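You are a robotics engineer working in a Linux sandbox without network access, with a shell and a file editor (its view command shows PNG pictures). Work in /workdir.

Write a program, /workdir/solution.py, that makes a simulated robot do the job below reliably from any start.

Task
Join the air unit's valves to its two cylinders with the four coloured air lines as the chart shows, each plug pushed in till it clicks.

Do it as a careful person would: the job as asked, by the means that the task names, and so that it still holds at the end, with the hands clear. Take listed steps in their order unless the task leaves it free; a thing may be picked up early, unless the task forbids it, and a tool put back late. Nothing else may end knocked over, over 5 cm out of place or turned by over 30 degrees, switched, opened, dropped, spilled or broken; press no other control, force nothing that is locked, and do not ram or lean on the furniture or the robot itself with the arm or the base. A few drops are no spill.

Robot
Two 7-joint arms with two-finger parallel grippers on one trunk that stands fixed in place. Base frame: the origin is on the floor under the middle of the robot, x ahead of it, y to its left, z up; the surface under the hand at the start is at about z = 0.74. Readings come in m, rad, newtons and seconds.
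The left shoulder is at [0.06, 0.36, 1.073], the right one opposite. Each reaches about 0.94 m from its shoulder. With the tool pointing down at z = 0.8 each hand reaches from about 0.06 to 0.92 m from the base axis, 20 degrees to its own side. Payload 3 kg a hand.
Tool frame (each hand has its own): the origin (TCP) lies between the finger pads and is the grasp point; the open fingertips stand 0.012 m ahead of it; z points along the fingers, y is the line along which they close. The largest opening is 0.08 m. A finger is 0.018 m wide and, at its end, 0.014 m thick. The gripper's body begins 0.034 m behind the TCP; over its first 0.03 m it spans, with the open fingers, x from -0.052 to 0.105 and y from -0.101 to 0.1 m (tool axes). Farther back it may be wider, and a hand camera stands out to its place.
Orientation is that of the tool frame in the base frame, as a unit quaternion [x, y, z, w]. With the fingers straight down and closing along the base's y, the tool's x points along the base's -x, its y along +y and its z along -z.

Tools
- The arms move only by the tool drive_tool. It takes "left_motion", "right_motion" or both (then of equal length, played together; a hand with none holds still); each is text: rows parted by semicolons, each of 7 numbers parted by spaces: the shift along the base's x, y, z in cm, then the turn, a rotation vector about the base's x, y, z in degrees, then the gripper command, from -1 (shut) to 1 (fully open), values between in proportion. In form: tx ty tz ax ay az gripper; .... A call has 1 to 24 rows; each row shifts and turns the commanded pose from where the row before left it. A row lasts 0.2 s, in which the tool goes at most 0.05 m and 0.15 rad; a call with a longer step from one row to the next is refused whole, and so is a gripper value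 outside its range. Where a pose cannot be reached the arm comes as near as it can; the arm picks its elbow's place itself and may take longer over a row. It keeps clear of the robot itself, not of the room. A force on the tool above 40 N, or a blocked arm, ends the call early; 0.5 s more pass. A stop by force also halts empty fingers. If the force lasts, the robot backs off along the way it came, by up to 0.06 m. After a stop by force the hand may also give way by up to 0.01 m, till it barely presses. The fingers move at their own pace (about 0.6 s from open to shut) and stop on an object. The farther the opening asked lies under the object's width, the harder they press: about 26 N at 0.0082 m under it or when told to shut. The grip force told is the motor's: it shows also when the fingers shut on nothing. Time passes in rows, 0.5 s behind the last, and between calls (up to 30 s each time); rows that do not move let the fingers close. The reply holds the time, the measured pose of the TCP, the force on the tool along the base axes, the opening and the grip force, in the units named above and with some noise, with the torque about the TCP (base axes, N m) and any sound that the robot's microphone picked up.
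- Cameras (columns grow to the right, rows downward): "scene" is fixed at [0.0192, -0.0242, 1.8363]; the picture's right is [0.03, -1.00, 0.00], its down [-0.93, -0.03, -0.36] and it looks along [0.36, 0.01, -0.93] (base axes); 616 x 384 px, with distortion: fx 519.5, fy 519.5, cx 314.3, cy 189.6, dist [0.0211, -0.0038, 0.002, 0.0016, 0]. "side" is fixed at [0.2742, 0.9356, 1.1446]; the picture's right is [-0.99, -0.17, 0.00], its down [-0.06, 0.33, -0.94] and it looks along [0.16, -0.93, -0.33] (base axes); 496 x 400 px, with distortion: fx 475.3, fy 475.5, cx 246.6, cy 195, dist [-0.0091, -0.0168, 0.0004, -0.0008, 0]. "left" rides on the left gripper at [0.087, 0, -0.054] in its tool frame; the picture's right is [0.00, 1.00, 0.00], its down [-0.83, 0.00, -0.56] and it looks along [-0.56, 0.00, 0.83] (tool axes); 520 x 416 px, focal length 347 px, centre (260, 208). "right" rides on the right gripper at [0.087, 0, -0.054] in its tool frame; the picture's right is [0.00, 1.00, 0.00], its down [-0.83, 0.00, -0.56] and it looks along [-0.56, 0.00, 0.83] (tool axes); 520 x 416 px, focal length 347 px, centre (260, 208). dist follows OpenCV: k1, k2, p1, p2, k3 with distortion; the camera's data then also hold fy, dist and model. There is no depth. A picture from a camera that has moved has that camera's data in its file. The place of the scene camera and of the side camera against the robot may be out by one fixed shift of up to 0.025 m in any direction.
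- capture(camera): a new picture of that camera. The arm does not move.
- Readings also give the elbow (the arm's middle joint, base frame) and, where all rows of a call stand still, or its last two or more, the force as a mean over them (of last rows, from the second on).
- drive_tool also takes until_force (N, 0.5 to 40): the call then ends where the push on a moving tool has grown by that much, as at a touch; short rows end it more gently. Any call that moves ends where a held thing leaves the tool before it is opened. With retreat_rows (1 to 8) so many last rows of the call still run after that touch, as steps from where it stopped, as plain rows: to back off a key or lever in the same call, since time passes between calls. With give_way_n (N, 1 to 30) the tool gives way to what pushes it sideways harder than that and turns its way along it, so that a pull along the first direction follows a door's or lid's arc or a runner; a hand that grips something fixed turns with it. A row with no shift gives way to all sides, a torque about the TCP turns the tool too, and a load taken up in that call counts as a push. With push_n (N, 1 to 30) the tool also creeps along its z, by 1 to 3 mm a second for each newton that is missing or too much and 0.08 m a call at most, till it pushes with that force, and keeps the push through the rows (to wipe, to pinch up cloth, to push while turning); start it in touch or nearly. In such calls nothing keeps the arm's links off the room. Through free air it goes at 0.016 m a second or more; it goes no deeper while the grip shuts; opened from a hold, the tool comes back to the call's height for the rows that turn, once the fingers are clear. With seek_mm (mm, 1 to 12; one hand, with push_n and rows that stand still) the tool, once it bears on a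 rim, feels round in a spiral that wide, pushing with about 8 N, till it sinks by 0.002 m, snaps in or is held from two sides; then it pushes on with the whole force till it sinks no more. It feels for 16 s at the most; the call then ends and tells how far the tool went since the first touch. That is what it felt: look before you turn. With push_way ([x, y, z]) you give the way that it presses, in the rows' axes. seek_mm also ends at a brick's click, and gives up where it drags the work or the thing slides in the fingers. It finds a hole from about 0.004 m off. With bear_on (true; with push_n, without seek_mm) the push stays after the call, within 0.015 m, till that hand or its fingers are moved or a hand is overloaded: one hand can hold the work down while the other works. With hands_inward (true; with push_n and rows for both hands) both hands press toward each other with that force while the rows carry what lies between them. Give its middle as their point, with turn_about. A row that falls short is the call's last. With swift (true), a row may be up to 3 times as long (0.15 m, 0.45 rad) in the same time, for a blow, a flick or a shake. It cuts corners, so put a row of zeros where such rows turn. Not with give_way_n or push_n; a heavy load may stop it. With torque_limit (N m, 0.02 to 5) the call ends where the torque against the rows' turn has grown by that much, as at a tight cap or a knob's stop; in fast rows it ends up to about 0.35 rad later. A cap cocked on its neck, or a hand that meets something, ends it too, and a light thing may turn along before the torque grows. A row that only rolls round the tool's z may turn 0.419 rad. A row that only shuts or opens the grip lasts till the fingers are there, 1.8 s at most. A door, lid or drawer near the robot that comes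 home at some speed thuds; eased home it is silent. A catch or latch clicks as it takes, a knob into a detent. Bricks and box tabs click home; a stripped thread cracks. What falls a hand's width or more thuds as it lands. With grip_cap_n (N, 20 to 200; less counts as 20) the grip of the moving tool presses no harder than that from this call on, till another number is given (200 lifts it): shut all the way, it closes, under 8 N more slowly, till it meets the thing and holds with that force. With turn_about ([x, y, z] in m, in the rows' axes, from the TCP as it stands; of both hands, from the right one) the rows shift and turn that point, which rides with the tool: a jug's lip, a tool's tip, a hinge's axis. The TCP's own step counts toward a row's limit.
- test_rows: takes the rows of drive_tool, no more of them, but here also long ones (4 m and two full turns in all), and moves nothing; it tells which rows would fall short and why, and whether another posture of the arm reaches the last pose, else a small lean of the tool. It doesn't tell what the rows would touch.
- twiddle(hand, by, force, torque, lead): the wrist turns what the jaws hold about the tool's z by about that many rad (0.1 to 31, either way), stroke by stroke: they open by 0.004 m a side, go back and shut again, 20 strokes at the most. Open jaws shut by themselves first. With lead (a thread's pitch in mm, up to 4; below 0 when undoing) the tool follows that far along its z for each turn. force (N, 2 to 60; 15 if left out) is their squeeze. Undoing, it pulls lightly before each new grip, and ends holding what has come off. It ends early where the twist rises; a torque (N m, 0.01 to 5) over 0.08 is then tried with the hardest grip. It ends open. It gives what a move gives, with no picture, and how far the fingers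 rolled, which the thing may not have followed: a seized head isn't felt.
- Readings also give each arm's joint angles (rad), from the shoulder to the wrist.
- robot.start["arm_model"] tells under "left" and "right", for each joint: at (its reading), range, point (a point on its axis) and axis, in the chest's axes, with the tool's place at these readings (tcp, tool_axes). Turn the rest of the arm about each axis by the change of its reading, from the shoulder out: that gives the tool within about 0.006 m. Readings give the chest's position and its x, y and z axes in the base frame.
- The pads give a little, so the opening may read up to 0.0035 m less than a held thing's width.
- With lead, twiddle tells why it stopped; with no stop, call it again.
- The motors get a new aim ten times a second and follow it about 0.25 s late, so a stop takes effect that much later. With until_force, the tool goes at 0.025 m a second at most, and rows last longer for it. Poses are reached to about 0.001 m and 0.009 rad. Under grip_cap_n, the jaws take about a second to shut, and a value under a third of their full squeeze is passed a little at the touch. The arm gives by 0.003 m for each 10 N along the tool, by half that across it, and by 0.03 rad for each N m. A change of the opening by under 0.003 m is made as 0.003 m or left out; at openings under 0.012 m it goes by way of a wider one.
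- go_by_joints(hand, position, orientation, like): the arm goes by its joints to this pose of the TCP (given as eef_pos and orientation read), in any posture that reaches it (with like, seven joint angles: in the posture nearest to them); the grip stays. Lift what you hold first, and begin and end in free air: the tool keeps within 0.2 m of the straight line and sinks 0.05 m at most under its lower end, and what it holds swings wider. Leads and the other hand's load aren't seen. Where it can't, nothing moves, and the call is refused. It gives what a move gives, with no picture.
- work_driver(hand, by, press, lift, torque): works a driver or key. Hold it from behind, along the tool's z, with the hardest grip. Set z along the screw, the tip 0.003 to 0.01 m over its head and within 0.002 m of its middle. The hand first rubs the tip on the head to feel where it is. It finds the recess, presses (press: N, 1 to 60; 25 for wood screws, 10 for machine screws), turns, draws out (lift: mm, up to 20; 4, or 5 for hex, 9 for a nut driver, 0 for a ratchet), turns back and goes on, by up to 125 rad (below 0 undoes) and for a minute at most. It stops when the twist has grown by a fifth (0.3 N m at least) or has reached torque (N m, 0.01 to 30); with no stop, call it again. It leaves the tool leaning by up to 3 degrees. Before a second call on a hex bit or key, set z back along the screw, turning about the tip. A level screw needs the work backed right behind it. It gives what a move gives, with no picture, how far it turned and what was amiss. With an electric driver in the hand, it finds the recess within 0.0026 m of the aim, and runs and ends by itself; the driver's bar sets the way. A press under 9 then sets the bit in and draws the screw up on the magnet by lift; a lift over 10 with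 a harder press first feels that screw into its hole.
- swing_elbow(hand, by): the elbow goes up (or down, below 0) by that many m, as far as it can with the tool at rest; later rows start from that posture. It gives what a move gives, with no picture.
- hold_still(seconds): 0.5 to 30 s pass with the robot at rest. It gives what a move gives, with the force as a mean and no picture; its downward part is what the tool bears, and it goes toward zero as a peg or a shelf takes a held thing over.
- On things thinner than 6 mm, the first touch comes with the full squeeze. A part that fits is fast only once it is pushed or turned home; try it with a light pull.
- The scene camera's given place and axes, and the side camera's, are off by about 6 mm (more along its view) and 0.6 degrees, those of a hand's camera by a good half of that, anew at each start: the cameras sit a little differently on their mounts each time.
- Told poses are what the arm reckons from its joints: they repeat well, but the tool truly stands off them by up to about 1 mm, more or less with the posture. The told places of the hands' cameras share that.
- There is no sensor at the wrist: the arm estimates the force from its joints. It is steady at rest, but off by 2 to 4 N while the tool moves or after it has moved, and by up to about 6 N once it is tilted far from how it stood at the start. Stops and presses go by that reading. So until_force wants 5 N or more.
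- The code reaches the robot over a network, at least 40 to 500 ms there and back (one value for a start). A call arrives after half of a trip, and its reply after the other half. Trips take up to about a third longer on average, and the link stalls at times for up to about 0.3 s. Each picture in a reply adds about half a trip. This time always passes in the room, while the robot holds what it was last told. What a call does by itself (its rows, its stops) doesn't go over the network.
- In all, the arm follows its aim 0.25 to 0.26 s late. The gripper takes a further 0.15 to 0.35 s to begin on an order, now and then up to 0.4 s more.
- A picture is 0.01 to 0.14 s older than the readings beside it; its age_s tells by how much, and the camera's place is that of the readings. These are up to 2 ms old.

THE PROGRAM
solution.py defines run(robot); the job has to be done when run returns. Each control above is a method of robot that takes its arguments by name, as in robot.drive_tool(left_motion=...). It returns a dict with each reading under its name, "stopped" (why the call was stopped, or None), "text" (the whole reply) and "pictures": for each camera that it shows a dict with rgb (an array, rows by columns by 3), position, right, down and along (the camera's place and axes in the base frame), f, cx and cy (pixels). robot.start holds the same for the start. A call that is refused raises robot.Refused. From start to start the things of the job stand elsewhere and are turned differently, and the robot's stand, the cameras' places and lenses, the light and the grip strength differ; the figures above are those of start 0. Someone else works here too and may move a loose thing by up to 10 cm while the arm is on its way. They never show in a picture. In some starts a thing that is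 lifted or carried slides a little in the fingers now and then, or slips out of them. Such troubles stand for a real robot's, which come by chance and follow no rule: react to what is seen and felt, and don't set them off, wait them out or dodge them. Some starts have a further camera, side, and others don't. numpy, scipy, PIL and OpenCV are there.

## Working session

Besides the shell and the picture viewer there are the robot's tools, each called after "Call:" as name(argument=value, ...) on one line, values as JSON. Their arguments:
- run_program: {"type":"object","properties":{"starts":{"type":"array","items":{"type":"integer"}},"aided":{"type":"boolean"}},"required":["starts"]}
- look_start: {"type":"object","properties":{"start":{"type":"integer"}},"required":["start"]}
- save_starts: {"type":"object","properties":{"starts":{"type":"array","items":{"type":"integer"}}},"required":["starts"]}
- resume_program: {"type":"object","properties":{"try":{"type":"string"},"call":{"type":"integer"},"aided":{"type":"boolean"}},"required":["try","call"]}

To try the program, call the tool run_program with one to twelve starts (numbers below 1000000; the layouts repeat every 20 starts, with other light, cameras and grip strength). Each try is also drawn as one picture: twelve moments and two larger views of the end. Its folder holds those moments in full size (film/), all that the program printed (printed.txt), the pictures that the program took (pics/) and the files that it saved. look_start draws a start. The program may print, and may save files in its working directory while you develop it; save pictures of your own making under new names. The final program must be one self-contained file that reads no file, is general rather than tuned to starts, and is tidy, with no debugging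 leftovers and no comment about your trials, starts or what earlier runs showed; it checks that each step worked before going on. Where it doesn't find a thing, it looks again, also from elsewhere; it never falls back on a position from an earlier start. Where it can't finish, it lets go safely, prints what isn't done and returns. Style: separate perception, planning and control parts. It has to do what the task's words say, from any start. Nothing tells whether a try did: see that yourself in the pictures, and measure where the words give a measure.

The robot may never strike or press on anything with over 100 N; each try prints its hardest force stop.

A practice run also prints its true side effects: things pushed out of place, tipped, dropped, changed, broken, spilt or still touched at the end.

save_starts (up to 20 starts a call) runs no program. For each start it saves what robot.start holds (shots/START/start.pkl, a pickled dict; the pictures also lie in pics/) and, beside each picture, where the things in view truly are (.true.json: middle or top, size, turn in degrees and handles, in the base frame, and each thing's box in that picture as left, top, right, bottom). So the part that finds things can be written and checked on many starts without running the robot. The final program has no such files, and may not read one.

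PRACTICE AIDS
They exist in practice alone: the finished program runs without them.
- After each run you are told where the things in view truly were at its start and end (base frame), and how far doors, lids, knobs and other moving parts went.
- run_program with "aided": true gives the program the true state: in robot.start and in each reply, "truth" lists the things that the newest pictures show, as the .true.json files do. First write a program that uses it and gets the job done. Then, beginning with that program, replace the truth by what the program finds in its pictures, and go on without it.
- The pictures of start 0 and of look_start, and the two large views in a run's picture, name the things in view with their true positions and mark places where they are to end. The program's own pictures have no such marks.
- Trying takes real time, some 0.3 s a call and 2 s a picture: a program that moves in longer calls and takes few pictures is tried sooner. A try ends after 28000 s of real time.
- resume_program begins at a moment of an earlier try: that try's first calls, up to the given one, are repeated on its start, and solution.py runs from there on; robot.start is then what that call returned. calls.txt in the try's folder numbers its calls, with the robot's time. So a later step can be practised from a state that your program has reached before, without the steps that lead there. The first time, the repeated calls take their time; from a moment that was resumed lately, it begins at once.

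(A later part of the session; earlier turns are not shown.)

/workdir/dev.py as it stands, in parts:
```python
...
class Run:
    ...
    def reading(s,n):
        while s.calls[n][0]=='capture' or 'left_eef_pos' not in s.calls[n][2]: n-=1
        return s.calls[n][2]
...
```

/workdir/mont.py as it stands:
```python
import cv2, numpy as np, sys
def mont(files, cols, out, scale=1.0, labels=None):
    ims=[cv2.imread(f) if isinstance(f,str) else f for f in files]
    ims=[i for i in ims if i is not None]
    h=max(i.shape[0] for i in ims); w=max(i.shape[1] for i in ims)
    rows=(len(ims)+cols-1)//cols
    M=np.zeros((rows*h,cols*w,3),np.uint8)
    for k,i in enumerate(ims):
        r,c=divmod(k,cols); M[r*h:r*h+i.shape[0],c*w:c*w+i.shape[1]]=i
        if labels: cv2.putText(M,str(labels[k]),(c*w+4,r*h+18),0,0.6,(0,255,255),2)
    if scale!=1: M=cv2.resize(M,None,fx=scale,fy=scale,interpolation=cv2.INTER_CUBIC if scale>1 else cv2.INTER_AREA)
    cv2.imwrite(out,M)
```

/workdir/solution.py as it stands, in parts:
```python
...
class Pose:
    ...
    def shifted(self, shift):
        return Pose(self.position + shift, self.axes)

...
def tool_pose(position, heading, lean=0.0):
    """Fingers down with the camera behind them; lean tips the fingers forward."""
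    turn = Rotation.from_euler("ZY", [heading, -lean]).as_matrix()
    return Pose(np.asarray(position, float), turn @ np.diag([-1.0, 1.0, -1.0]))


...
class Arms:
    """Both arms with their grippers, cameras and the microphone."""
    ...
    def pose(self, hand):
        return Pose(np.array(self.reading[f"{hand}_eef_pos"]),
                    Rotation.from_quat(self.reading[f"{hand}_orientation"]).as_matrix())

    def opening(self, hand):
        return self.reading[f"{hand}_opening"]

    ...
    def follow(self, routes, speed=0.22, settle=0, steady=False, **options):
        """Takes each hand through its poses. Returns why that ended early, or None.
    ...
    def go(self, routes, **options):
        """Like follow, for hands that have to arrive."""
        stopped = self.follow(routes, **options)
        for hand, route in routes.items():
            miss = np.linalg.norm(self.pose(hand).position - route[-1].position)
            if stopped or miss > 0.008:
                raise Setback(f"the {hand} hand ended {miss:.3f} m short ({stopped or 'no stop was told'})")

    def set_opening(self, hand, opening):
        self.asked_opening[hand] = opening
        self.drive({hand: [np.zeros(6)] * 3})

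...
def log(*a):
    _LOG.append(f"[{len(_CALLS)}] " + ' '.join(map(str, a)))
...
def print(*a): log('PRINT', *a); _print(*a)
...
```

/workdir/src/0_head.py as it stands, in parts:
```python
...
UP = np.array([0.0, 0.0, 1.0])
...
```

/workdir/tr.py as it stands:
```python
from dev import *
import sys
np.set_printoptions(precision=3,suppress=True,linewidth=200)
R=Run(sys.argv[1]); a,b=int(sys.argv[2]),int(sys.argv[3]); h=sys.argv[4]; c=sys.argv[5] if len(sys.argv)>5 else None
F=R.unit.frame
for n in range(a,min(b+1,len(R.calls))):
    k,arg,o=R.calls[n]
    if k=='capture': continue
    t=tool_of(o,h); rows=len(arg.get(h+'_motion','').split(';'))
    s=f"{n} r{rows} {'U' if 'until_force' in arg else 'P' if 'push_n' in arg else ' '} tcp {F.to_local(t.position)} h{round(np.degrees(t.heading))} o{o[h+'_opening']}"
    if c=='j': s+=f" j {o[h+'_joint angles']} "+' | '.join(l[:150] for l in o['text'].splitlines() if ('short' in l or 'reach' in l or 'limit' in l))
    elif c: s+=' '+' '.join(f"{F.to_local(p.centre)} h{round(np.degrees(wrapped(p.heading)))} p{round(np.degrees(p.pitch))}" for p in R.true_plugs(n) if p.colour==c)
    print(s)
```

View /workdir/v/m.png

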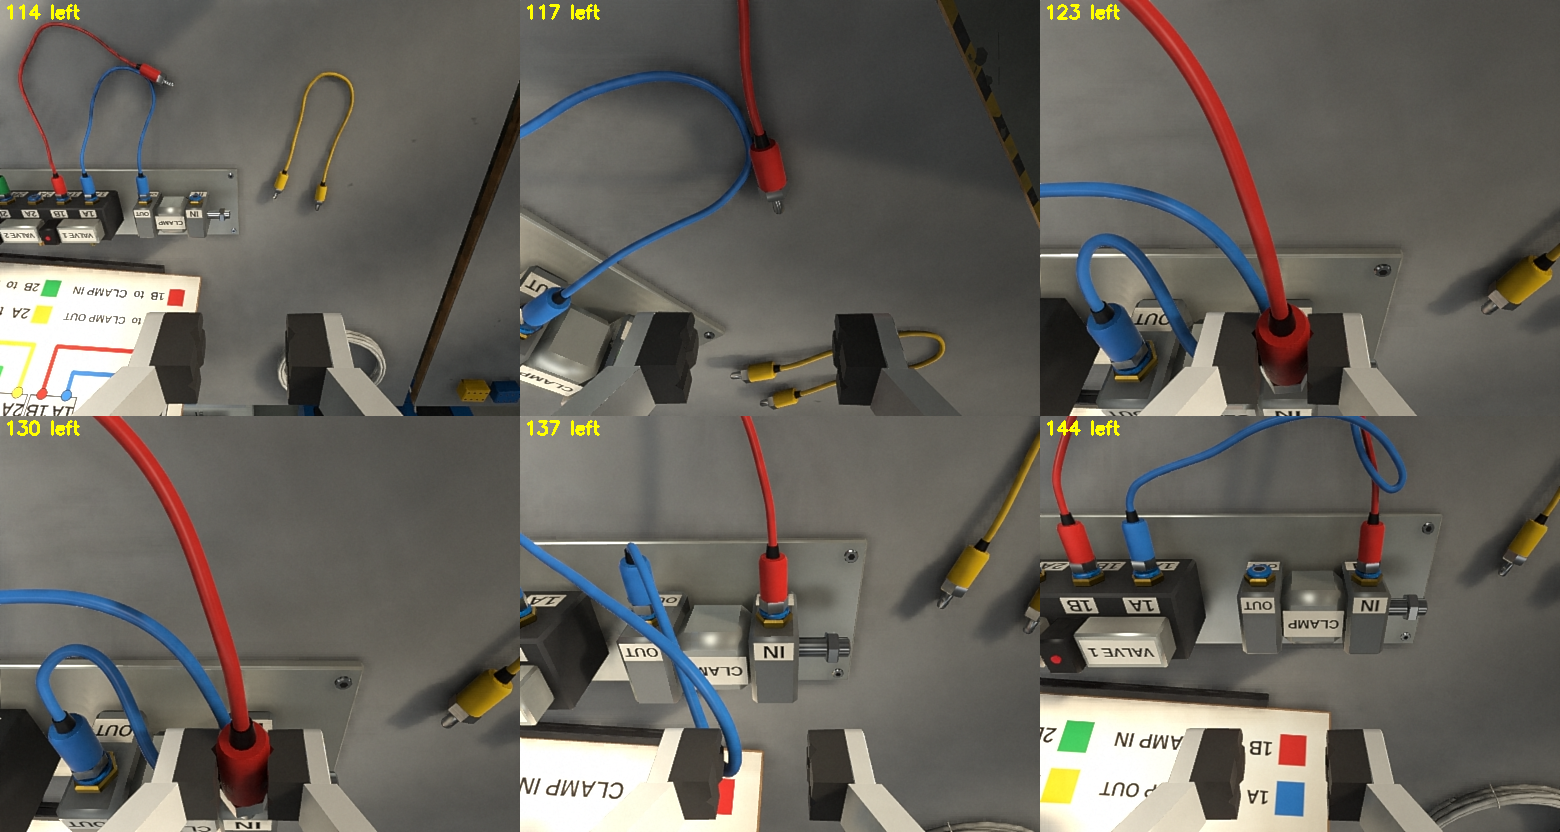

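```bash
cd /workdir; sed -n 130,142p runs/014_start69/calls.txt | cut -c1-200; python3 tr.py 014_start69 130 142 left; cat expA.py | head -60; cat expB.py | head -40
```

```text
130 254.7 s capture
131 256.5 s drive_tool
132 258.7 s drive_tool
133 262.3 s drive_tool
134 263.7 s drive_tool
135 264.9 s drive_tool
136 266.4 s drive_tool
137 266.5 s capture
138 268.7 s drive_tool
139 269.9 s drive_tool
140 270.8 s drive_tool
141 272.4 s drive_tool
142 274.6 s go_by_joints
131 r6   tcp [-0.044  0.196  0.049] h0 o0.013
132 r11 U tcp [-0.029  0.195  0.049] h0 o0.0127
133 r3 P tcp [-0.019  0.196  0.05 ] h0 o0.0127
134 r3   tcp [-0.019  0.196  0.05 ] h0 o0.0238
135 r3   tcp [-0.019  0.195  0.088] h0 o0.0238
136 r5   tcp [-0.011  0.195  0.148] h-1 o0.0242
138 r9   tcp [-0.042  0.201  0.168] h-1 o0.0288
139 r1   tcp [-0.042  0.2    0.167] h-1 o0.0264
140 r10   tcp [-0.051  0.213  0.167] h-2 o0.0365
141 r5   tcp [-0.049  0.217  0.376] h-2 o0.0235
142 r1   tcp [-0.12  0.52  0.37] h0 o0.0235

import pickle, json
LEAN = np.radians(6)
def run(robot):
    arms = Arms(robot)
    snaps = {h: [(robot.start['pictures'][h], arms.pose(h), arms.opening(h))] for h in HANDS}
    arms.follow({'left': [tool_pose([0.33, 0.30, 1.10], 0)], 'right': [tool_pose([0.33, -0.30, 1.10], 0)]}, settle=1)
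    for h in HANDS:
        snaps[h].append(arms.snapshot(h))
        arms.mount_error[h] = find_mount_error([View(*s, np.zeros(4)) for s in snaps[h]])
    views = [View(*snaps[h][-1], arms.mount_error[h]) for h in HANDS]
    unit = find_unit(views)
    unit = Unit(upright_pose([*unit.frame.position[:2], 0.74], 0))
    chart = Chart(upright_pose([2, 0, 0.74], 0), {})
    plugs = {c: [p for v in views for p in find_plugs(v, c, 0.747, chart)] for c in HUES}
    F = unit.frame
    out = dict(unit=F.position.tolist(), plugs={c: [(p.centre.tolist(), p.heading) for p in P] for c, P in plugs.items()}, land=[])
    pickle.dump(out, open('out.pkl', 'wb'))
    opts = []
    for c, h, s, port in (('yellow', 'left', -1, 4), ('blue', 'right', 1, 2)):
        if len(plugs[c]) >= 2:
            p = max(plugs[c], key=lambda p: -s * p.centre[1])
            q = F.to_local(p.centre); opts.append((abs(q[1]) - min(q[0], 0), c, h, s, port, p))
    _, c, h, s, port, p = max(opts, key=lambda o: o[0])
    o = 'right' if h == 'left' else 'left'
    arms.asked_opening[h] = 0.03
    arms.follow({h: [tool_pose(p.centre + 0.09 * UP, p.heading, LEAN)], o: [tool_pose([0.35, 0.55 * s, 1.1], 0)]}, settle=1)
    p2 = min(find_plugs(arms.look(h), c, 0.747, chart), key=lambda q: np.linalg.norm(q.centre - p.centre))
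    g = p2.centre - 0.002 * p2.axis
    arms.go(h, tool_pose(g + 0.03 * UP, p2.heading, LEAN))
    r = arms.follow({h: [tool_pose(g - 0.002 * UP, p2.heading, LEAN)]}, speed=0.012, until_force=6)
    print('touch', arms.pose(h).position, r, arms.reading[h + '_contact_force'])
    arms.go(h, tool_pose(g + 0.0068 * UP, p2.heading, LEAN)); arms.look(h)
    arms.set_opening(h, 0); print('open', arms.opening(h)); arms.look(h)
    def tr(tag):
        r = robot.capture(camera='scene'); T = [t for t in r['truth'] if t['name'] == c + ' tube plug']
        T.sort(key=lambda t: -np.linalg.norm(np.array(t['centre']) - arms.pose(h).position))
        if not T: print(tag, 'none'); return
        t = T[0]; q = F.to_local(t['centre']) - [0, PORT_OFFSETS[port], 0]; a = F.to_local(arms.pose(h).position) - [0, PORT_OFFSETS[port], 0]
        rec = (tag, (a * [1, s, 1]).round(3).tolist(), (q * [1, s, 1]).round(3).tolist(), round(s * np.degrees(wrapped(np.radians(t['yaw'] + 90)))), t['tilt'], len(T))
        out['land'].append(rec); pickle.dump(out, open('out.pkl', 'wb'))
    def at(x, y, z, hd=0): return tool_pose(F.to_base([x, PORT_OFFSETS[port] + s * y, z]), s * np.radians(hd), LEAN)
    here = arms.pose(h).position
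    arms.go(h, tool_pose([here[0], here[1], 1.11], 0, LEAN), speed=0.15)
    V = {
     'a': [at(-0.05, 0.08, 0.31), at(-0.11, 0.04, 0.2), at(-0.11, 0.0, 0.08)],
     'b': [at(-0.05, 0.10, 0.31), at(-0.08, 0.0, 0.15), at(-0.06, 0.0, 0.07)],
     'c': [at(-0.05, 0.08, 0.31), at(-0.05, 0.0, 0.07)],
     'd': [at(-0.10, 0.08, 0.31), at(-0.10, 0.0, 0.07)],
     'e': [at(-0.03, 0.08, 0.31), at(-0.13, 0.06, 0.22), at(-0.13, 0.0, 0.10)],
     'f': [at(-0.07, 0.06, 0.31, -25), at(-0.12, 0.0, 0.1, -25)],
    }
    for k, route in V.items():
        top = replace(route[0], position=route[0].position + 0.06 * UP)
        if k != 'a':
            here = arms.pose(h).position
            arms.go(h, tool_pose([here[0] - 0.03, here[1], 0.9], 0, LEAN), tool_pose([here[0] - 0.03, here[1], 1.11], 0, LEAN))
        arms.go(h, top, speed=0.15, settle=3)
        if k in 'af': tr('hang')
        arms.go(h, *route, at(-0.05, 0, 0.07), at(-0.037, 0, 0.05), speed=0.12)

import pickle, json
LEAN = np.radians(6)
def run(robot):
    arms = Arms(robot)
    snaps = {h: [(robot.start['pictures'][h], arms.pose(h), arms.opening(h))] for h in HANDS}
    arms.follow({'left': [tool_pose([0.33, 0.30, 1.10], 0)], 'right': [tool_pose([0.33, -0.30, 1.10], 0)]}, settle=1)
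    for h in HANDS:
        snaps[h].append(arms.snapshot(h))
        arms.mount_error[h] = find_mount_error([View(*s, np.zeros(4)) for s in snaps[h]])
    views = [View(*snaps[h][-1], arms.mount_error[h]) for h in HANDS]
    unit = find_unit(views)
    unit = Unit(upright_pose([*unit.frame.position[:2], 0.74], 0))
    chart = Chart(upright_pose([2, 0, 0.74], 0), {})
    plugs = {c: [p for v in views for p in find_plugs(v, c, 0.747, chart)] for c in HUES}
    F = unit.frame
    out = dict(unit=F.position.tolist(), plugs={c: [(p.centre.tolist(), p.heading) for p in P] for c, P in plugs.items()}, land=[])
    pickle.dump(out, open('out.pkl', 'wb'))
    opts = []
    for c, h, s, port in (('yellow', 'left', -1, 4), ('blue', 'right', 1, 2)):
        if len(plugs[c]) >= 2:
            p = max(plugs[c], key=lambda p: -s * p.centre[1])
            q = F.to_local(p.centre); opts.append((abs(q[1]) - min(q[0], 0), c, h, s, port, p))
    _, c, h, s, port, p = max(opts, key=lambda o: o[0])
    o = 'right' if h == 'left' else 'left'
    arms.asked_opening[h] = 0.03
    arms.follow({h: [tool_pose(p.centre + 0.09 * UP, p.heading, LEAN)], o: [tool_pose([0.35, 0.55 * s, 1.1], 0)]}, settle=1)
    p2 = min(find_plugs(arms.look(h), c, 0.747, chart), key=lambda q: np.linalg.norm(q.centre - p.centre))
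    g = p2.centre - 0.002 * p2.axis
    arms.go(h, tool_pose(g + 0.03 * UP, p2.heading, LEAN))
    arms.go(h, tool_pose(g + 0.0076 * UP, p2.heading, LEAN), speed=0.04); print(arms.pose(h).position)
    arms.set_opening(h, 0); print('open', arms.opening(h)); arms.look(h)
    def tr(tag):
        r = robot.capture(camera='scene'); T = [t for t in r['truth'] if t['name'] == c + ' tube plug']
        T.sort(key=lambda t: -np.linalg.norm(np.array(t['centre']) - arms.pose(h).position))
        if not T: print(tag, 'none'); return
        t = T[0]; q = F.to_local(t['centre']) - [0, PORT_OFFSETS[port], 0]; a = F.to_local(arms.pose(h).position) - [0, PORT_OFFSETS[port], 0]
        rec = (tag, (a * [1, s, 1]).round(3).tolist(), (q * [1, s, 1]).round(3).tolist(), round(s * np.degrees(wrapped(np.radians(t['yaw'] + 90)))), t['tilt'], len(T))
        out['land'].append(rec); pickle.dump(out, open('out.pkl', 'wb'))
    def at(x, y, z, hd=0): return tool_pose(F.to_base([x, PORT_OFFSETS[port] + s * y, z]), s * np.radians(hd), LEAN)
```

```bash
cd /workdir; cp solution.py v/solution_014.py; cat > mkexp.sh <<'E'
#!/bin/bash
# mkexp.sh file : library + experiment -> solution.py
cd /workdir; (cat src/[0-4]_*.py; echo; echo "def log(*a): print(*a)"; cat $1) > solution.py; python3 -m py_compile solution.py
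E
chmod +x mkexp.sh
cat > expH.py <<'E'
def run(robot):
    arms = Arms(robot); h='left'
    arms.reading = robot.hold_still(seconds=0.5)
    arms.asked_opening[h]=0.024
    p0=arms.pose(h)
    def pic(tag):
        robot.capture(camera=h); print(tag, arms.pose(h).position.round(3), arms.reading[h+'_contact_force'], arms.opening(h))
    # view from the other hand
    tgt=p0.position
    pos=tgt+np.array([-0.02,-0.16,0.0])
    arms.go({'right':[tool_pose(pos+[0,-0.1,0.1],np.radians(60),np.radians(50)), tool_pose(pos+[0,-0.02,0.0],np.radians(80),np.radians(80))]},speed=0.1) if False else None
    pic('start')
    arms.set_opening(h,0.08); pic('open')
    arms.set_opening(h,0.024); 
    arms.follow({h:[p0.shifted([-0.07,-0.07,-0.05])]},speed=0.1,until_force=6); pic('slack')
    arms.follow({h:[p0.shifted([-0.07,-0.16,-0.02])]},speed=0.1,until_force=6); pic('other side')
    arms.follow({h:[p0.shifted([-0.03,-0.22,0.0])]},speed=0.1,until_force=6); pic('other side 2')
    arms.follow({h:[p0.shifted([-0.03,-0.22,0.1])]},speed=0.1,until_force=6); pic('up')
E
./mkexp.sh expH.py
```

```text
(no output)
```

Call:
resume_program(try="014_start69", call=137, aided=true)

```text
start 69: the program ran to its end; ended at 290 s after 13 calls; force stops 0; side effects: none; picture: runs/015_start69/film.png
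truly, at the start (base frame, m): blue air line middle [0.507, -0.405, 0.743]; blue tube plug middle [0.593, -0.376, 0.747], turned -71.0 degrees; blue tube plug middle [0.607, -0.417, 0.747], turned -71.0 degrees; red air line middle [0.569, 0.288, 0.743]; red tube plug middle [0.655, 0.326, 0.747], turned -80.0 degrees; red tube plug middle [0.663, 0.283, 0.747], turned -80.0 degrees; yellow air line middle [0.406, 0.297, 0.743]; yellow tube plug middle [0.504, 0.289, 0.747], turned -108.0 degrees; yellow tube plug middle [0.49, 0.248, 0.747], turned -108.0 degrees; green air line middle [0.379, -0.485, 0.743]; green tube plug middle [0.465, -0.44, 0.747], turned -76.0 degrees; green tube plug middle [0.476, -0.482, 0.747], turned -76.0 degrees; air line chart middle [0.714, -0.095, 0.875], turned -96.0 degrees; tied tube coil middle [0.9, 0.36, 0.751], turned -160.0 degrees
truly, at the end (base frame, m): blue air line middle [0.456, 0.081, 0.812]; blue tube plug middle [0.481, 0.068, 0.782], turned -90.0 degrees; blue tube plug middle [0.481, -0.003, 0.782], turned -91.0 degrees; red air line middle [0.401, 0.048, 0.761]; red tube plug middle [0.481, 0.136, 0.782], turned -90.0 degrees; red tube plug middle [0.481, -0.041, 0.782], turned -91.0 degrees; yellow air line middle [0.409, 0.3, 0.743]; yellow tube plug middle [0.511, 0.307, 0.747], turned -96.0 degrees; yellow tube plug middle [0.492, 0.249, 0.747], turned -108.0 degrees; green air line middle [0.39, -0.152, 0.762]; green tube plug middle [0.481, -0.117, 0.782], turned -90.0 degrees; green tube plug middle [0.481, -0.189, 0.782], turned -89.0 degrees; air line chart middle [0.714, -0.095, 0.875], turned -96.0 degrees
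start [0.482 0.135 0.888] [-3.1, -4.7, -5.6] 0.0242
open [0.481 0.134 0.887] [-0.3, -0.3, 0.9] 0.0797
slack [0.413 0.067 0.841] [2.1, -1.3, -0.9] 0.024
other side [ 0.411 -0.025  0.868] [3.0, 0.4, 0.0] 0.024
other side 2 [ 0.452 -0.085  0.888] [2.3, 1.7, -0.4] 0.024
up [ 0.452 -0.085  0.988] [0.8, -0.3, -0.3] 0.024
```

```bash
cd /workdir; python3 -c "
from mont import mont; import glob
F=sorted(f for f in glob.glob('runs/015_start69/pics/*left.png')); print(F[-7:]); mont(F[-6:],3,'v/m.png')"
```

```text
['runs/015_start69/pics/166_left.png', 'runs/015_start69/pics/168_left.png', 'runs/015_start69/pics/170_left.png', 'runs/015_start69/pics/173_left.png', 'runs/015_start69/pics/176_left.png', 'runs/015_start69/pics/178_left.png', 'runs/015_start69/pics/180_left.png']
```

View /workdir/v/m.png

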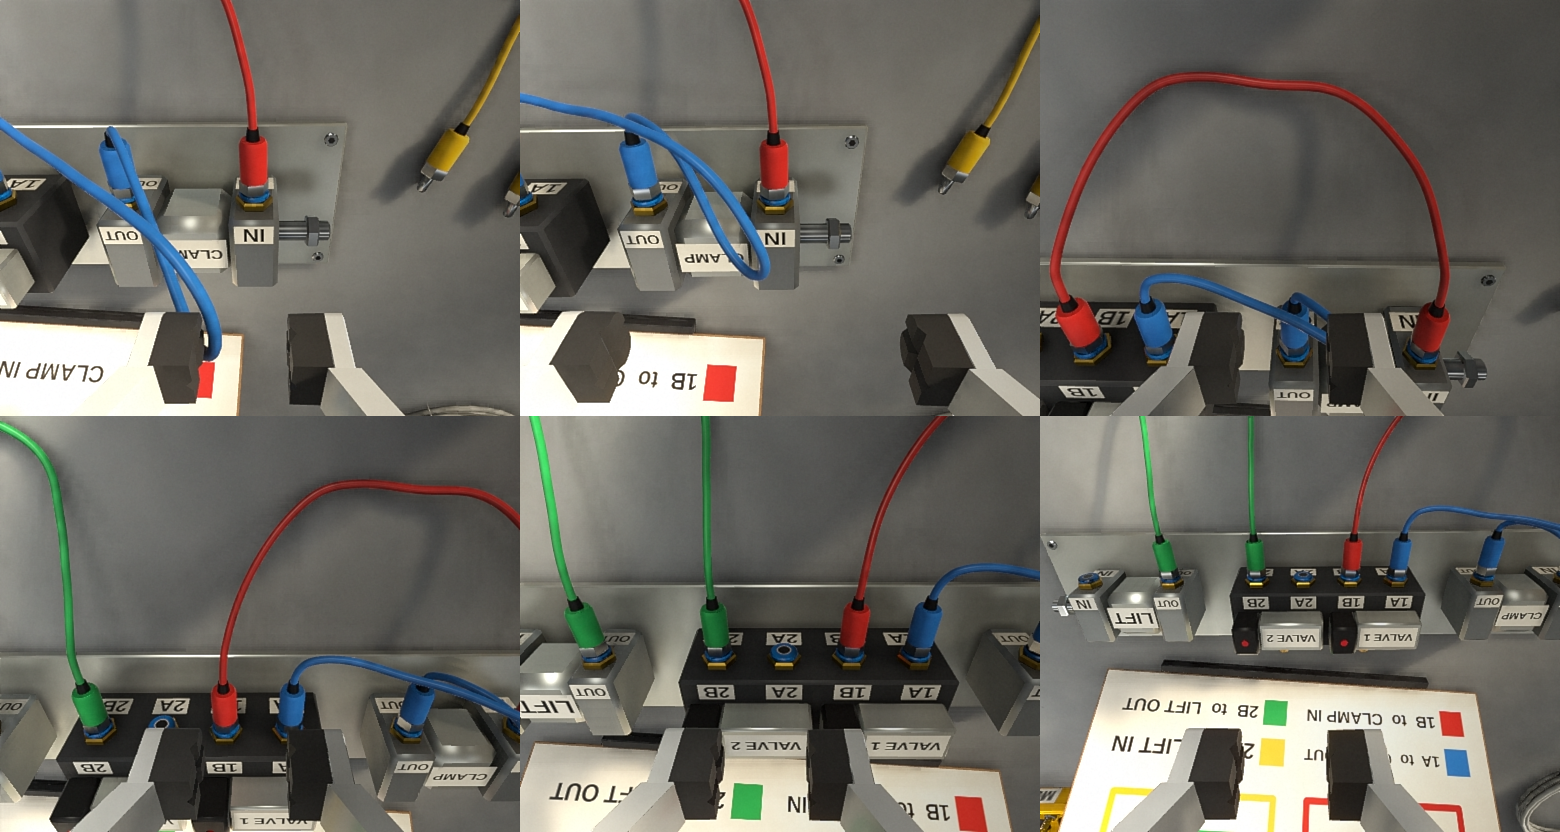

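```bash
cd /workdir; grep -n -E "pinch|STOP|thud|moves|ends" runs/014_start62/log.txt | tail -22 | cut -c1-260; python3 tr.py 014_start62 186 200 right red; sed -n 190,198p runs/014_start62/calls.txt
```

```text
58:[119] ends {'red': [], 'yellow': [(0.0, 0.308, -28), (0.02, 0.347, -28)]}
59:[122] ends {'red': [], 'yellow': [(0.0, 0.308, -28), (0.021, 0.347, -28)]}
60:[125] ends {'red': [], 'yellow': [(-0.0, 0.308, -29), (0.02, 0.347, -28)]}
61:[128] ends {'red': [], 'yellow': [(0.021, 0.347, -28), (0.001, 0.308, -28)]}
62:[128] moves [('yellow', 'left', False, 4, 4.3), ('yellow', 'right', False, 4, 4.4), ('yellow', 'left', False, 7, 4.9), ('red', 'right', 4, 5.5)]
74:[150] ends {'red': [], 'yellow': [(-0.133, -0.17, -66)]}
75:[153] ends {'red': [], 'yellow': [(-0.133, -0.17, -66)]}
76:[156] ends {'red': [], 'yellow': [(-0.133, -0.17, -66)]}
77:[159] ends {'red': [], 'yellow': [(-0.133, -0.17, -66)]}
78:[159] moves [('yellow', 'left', False, 7, 1.7), ('red', 'right', 4, 5.5), ('red', 'left', 4, 5.6), ('red', 'right', 4, 5.7)]
88:[177] ends {'red': []}
89:[180] ends {'red': []}
90:[183] ends {'red': []}
91:[186] ends {'red': []}
92:[186] moves [('red', 'right', 4, 5.5), ('red', 'left', 4, 5.6), ('red', 'right', 4, 5.7), ('red', 'left', 4, 5.8)]
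94:[192] pinch red [-0.222  0.02   0.012] 166 [-0.139  0.089  0.016] 84 rest 0.118 opening 0.0024
95:[197]     heard: thud
96:[197]     STOP stopped in row 8 (right hand): the force on the tool passed its limit at 45 N (the readings are from after the stop); the commanded pose is now the measured one
105:[205] ends {'red': []}
106:[208] ends {'red': []}
107:[211] ends {'red': [(-0.201, -0.002, 110)]}
108:[211] moves [('red', 'left', False, 0, 0.9), ('red', 'right', False, 0, 1.4), ('red', 'left', True, None, 9.8), ('red', 'right', False, None, 9.9)]
187 r24   tcp [-0.221  0.022  0.074] h166 o0.0197 [-0.276  0.038 -0.098] h125 p-82 [-0.018  0.02   0.042] h-2 p0
188 r2   tcp [-0.221  0.021  0.071] h166 o0.0197 [-0.276  0.038 -0.098] h125 p-82 [-0.018  0.02   0.042] h-2 p0
189 r4   tcp [-0.222  0.021  0.037] h166 o0.0197 [-0.276  0.038 -0.098] h125 p-82 [-0.018  0.02   0.042] h-2 p0
190 r5 U tcp [-0.221  0.02   0.016] h166 o0.0197 [-0.276  0.038 -0.098] h125 p-82 [-0.018  0.02   0.042] h-2 p0
191 r4 U tcp [-0.222  0.02   0.013] h166 o0.0197 [-0.276  0.038 -0.098] h125 p-82 [-0.018  0.02   0.042] h-2 p0
192 r3   tcp [-0.222  0.02   0.013] h166 o0.0024 [-0.271  0.046 -0.097] h128 p-84 [-0.018  0.019  0.042] h-2 p0
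193 r24 U tcp [-0.144  0.087  0.046] h87 o0.0024 [-0.266  0.074 -0.   ] h35 p-19 [-0.018  0.019  0.042] h-1 p0
194 r6 U tcp [-0.14  0.09  0.02] h84 o0.0024 [-0.266  0.075 -0.   ] h36 p-19 [-0.018  0.019  0.042] h-1 p0
195 r3   tcp [-0.14   0.09   0.021] h84 o0.0244 [-0.266  0.075 -0.   ] h36 p-19 [-0.018  0.019  0.042] h-1 p0
196 r3   tcp [-0.14   0.089  0.061] h84 o0.0244 [-0.266  0.09  -0.002] h20 p-30 [-0.018  0.019  0.042] h-1 p0
197 r15   tcp [-0.135 -0.061  0.199] h48 o0.0244 [-0.196  0.02   0.033] h67 p-62 [-0.02   0.019  0.044] h1 p-2
198 r1   tcp [-0.135 -0.061  0.199] h49 o0.0244 [-0.198 -0.004  0.007] h110 p0 [-0.02   0.019  0.044] h1 p-2
199 r13   tcp [-0.12  -0.521  0.37 ] h0 o0.0244 [-0.198 -0.004  0.007] h110 p0 [-0.02   0.019  0.044] h1 p-2
200 r12   tcp [-0.01  -0.149  0.19 ] h0 o0.0244 [-0.198 -0.004  0.007] h110 p0 [-0.02   0.019  0.044] h1 p-2
190 446.6 s drive_tool
191 448.2 s drive_tool
192 450.1 s drive_tool
193 455.8 s drive_tool
194 457.8 s drive_tool
195 459.7 s drive_tool
196 461.1 s drive_tool
197 463.5 s drive_tool
198 465.8 s drive_tool
```

```bash
cd /workdir; cat > expH.py <<'E'
def run(robot):
    arms = Arms(robot); h='right'
    arms.reading = robot.hold_still(seconds=0.5)
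    arms.asked_opening[h]=0.024
    p0=arms.pose(h)
    def pic(tag):
        robot.capture(camera=h); print(tag, arms.pose(h).position.round(3), arms.reading[h+'_contact_force'], arms.opening(h), arms.reading['stopped'])
    pic('start')
    arms.go({h:[p0.shifted(0.03*UP)]},speed=0.08); pic('up 3')
    arms.go({h:[p0.shifted(0.06*UP)]},speed=0.08); pic('up 6')
    arms.set_opening(h,0.08); pic('open')
    arms.follow({h:[p0.shifted(0.12*UP)]},speed=0.025,until_force=8); pic('up 12')
    arms.follow({h:[p0.shifted(0.2*UP)]},speed=0.025,until_force=8); pic('up 20')
E
./mkexp.sh expH.py
```

```text
(no output)
```

Call:
resume_program(try="014_start62", call=195, aided=true)

```text
start 62: the program ran to its end; ended at 475 s after 12 calls; force stops 0; side effects: au red tube is still touched; picture: runs/016_start62/film.png
truly, at the start (base frame, m): blue air line middle [0.273, -0.245, 0.743]; blue tube plug middle [0.364, -0.28, 0.747], turned -124.0 degrees; blue tube plug middle [0.34, -0.316, 0.747], turned -124.0 degrees; red air line middle [0.471, 0.348, 0.743]; red tube plug middle [0.569, 0.346, 0.747], turned -104.0 degrees; red tube plug middle [0.558, 0.303, 0.747], turned -104.0 degrees; yellow air line middle [0.375, 0.26, 0.743]; yellow tube plug middle [0.469, 0.234, 0.747], turned -118.0 degrees; yellow tube plug middle [0.449, 0.195, 0.747], turned -118.0 degrees; green air line middle [0.294, -0.447, 0.743]; green tube plug middle [0.384, -0.484, 0.747], turned -126.0 degrees; green tube plug middle [0.358, -0.52, 0.747], turned -126.0 degrees; air line chart middle [0.741, -0.07, 0.875], turned -81.0 degrees
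truly, at the end (base frame, m): blue air line middle [0.34, -0.019, 0.762]; blue tube plug middle [0.431, 0.018, 0.782], turned -91.0 degrees; blue tube plug middle [0.431, -0.053, 0.782], turned -90.0 degrees; red air line middle [0.305, -0.031, 0.857]; red tube plug middle [0.233, 0.014, 0.801], turned 34.0 degrees; red tube plug middle [0.431, -0.09, 0.784], turned -94.0 degrees; yellow air line middle [0.347, -0.215, 0.766]; yellow tube plug middle [0.431, -0.129, 0.782], turned -91.0 degrees; yellow tube plug middle [0.431, -0.306, 0.782], turned -91.0 degrees; green air line middle [0.34, -0.202, 0.761]; green tube plug middle [0.431, -0.167, 0.782], turned -89.0 degrees; green tube plug middle [0.431, -0.238, 0.782], turned -91.0 degrees
start [ 0.303 -0.02   0.76 ] [1.2, 0.4, 0.3] 0.0244 None
up 3 [ 0.303 -0.02   0.79 ] [1.0, 0.8, -1.7] 0.0244 None
up 6 [ 0.303 -0.019  0.82 ] [0.9, -0.3, -2.4] 0.0244 None
open [ 0.303 -0.019  0.82 ] [1.1, -0.5, -2.3] 0.0799 None
up 12 [ 0.304 -0.02   0.88 ] [3.3, -3.6, -3.3] 0.0795 None
up 20 [ 0.305 -0.022  0.908] [6.5, -2.8, -5.3] 0.079 stopped in row 8 (right hand): the force on the tool changed by as much as was asked; the commanded pose now lies on the row's line, as far along as the tool got
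```

```bash
cd /workdir; python3 -c "
from mont import mont; import glob
F=sorted(f for f in glob.glob('runs/016_start62/pics/*right.png')); print(F[-7:]); mont(F[-6:],3,'v/m.png')"
```

```text
['runs/016_start62/pics/236_right.png', 'runs/016_start62/pics/238_right.png', 'runs/016_start62/pics/240_right.png', 'runs/016_start62/pics/242_right.png', 'runs/016_start62/pics/245_right.png', 'runs/016_start62/pics/247_right.png']
```

View /workdir/v/m.png

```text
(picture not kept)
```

```bash
cd /workdir; cat > expH.py <<'E'
def run(robot):
    arms = Arms(robot); h='right'
    arms.reading = robot.hold_still(seconds=0.5)
    arms.asked_opening[h]=0.024
    p0=arms.pose(h)
    def pic(tag):
        robot.capture(camera=h); print(tag, arms.pose(h).position.round(3), round(np.degrees(arms.pose(h).heading)), arms.reading[h+'_contact_force'], arms.opening(h), (arms.reading['stopped'] or '')[:30])
    arms.go({h:[p0.shifted(0.06*UP)]},speed=0.08)
    arms.set_opening(h,0.08); pic('open')
    for turn in (-80, 80):
        p=tool_pose(p0.position+0.06*UP,p0.heading+np.radians(turn))
        arms.go({h:[tool_pose(p.position,arms.pose(h).heading)]},speed=0.08)
        arms.follow({h:[p]},until_force=8); pic(f'turned {turn}')
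        s=arms.follow({h:[p.shifted(0.16*UP)]},speed=0.025,until_force=8); pic('up')
        if not s: break
E
./mkexp.sh expH.py
```

```text
(no output)
```

Call:
resume_program(try="014_start62", call=195, aided=true)

```text
start 62: the program ran to its end; ended at 479 s after 10 calls; force stops 0; side effects: none; picture: runs/017_start62/film.png
truly, at the start (base frame, m): blue air line middle [0.273, -0.245, 0.743]; blue tube plug middle [0.364, -0.28, 0.747], turned -124.0 degrees; blue tube plug middle [0.34, -0.316, 0.747], turned -124.0 degrees; red air line middle [0.471, 0.348, 0.743]; red tube plug middle [0.569, 0.346, 0.747], turned -104.0 degrees; red tube plug middle [0.558, 0.303, 0.747], turned -104.0 degrees; yellow air line middle [0.375, 0.26, 0.743]; yellow tube plug middle [0.469, 0.234, 0.747], turned -118.0 degrees; yellow tube plug middle [0.449, 0.195, 0.747], turned -118.0 degrees; green air line middle [0.294, -0.447, 0.743]; green tube plug middle [0.384, -0.484, 0.747], turned -126.0 degrees; green tube plug middle [0.358, -0.52, 0.747], turned -126.0 degrees; air line chart middle [0.741, -0.07, 0.875], turned -81.0 degrees
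truly, at the end (base frame, m): blue air line middle [0.34, -0.019, 0.762]; blue tube plug middle [0.431, 0.018, 0.782], turned -91.0 degrees; blue tube plug middle [0.431, -0.053, 0.782], turned -90.0 degrees; red air line middle [0.295, -0.057, 0.76]; red tube plug middle [0.22, 0.063, 0.747], turned 29.0 degrees; red tube plug middle [0.431, -0.091, 0.782], turned -91.0 degrees; yellow air line middle [0.347, -0.215, 0.766]; yellow tube plug middle [0.431, -0.129, 0.782], turned -91.0 degrees; yellow tube plug middle [0.431, -0.306, 0.782], turned -91.0 degrees; green air line middle [0.34, -0.202, 0.761]; green tube plug middle [0.431, -0.167, 0.782], turned -89.0 degrees; green tube plug middle [0.431, -0.238, 0.782], turned -91.0 degrees
open [ 0.303 -0.02   0.82 ] 84 [0.7, 0.9, -2.2] 0.0799 
turned -80 [ 0.303 -0.02   0.82 ] 3 [0.6, -1.7, -0.1] 0.0799 
up [ 0.303 -0.02   0.979] 4 [0.0, 0.3, 0.2] 0.0799
```

```bash
cd /workdir; python3 -c "
from mont import mont; import glob
d=sorted(glob.glob('runs/*_start62'))[-1]
F=sorted(f for f in glob.glob(d+'/pics/*right.png')); print(F[-7:]); mont(F[-5:]+[sorted(glob.glob(d+'/film/*'))[-1]],3,'v/m.png')"
```

```text
['runs/017_start62/pics/239_right.png', 'runs/017_start62/pics/242_right.png', 'runs/017_start62/pics/245_right.png']
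```

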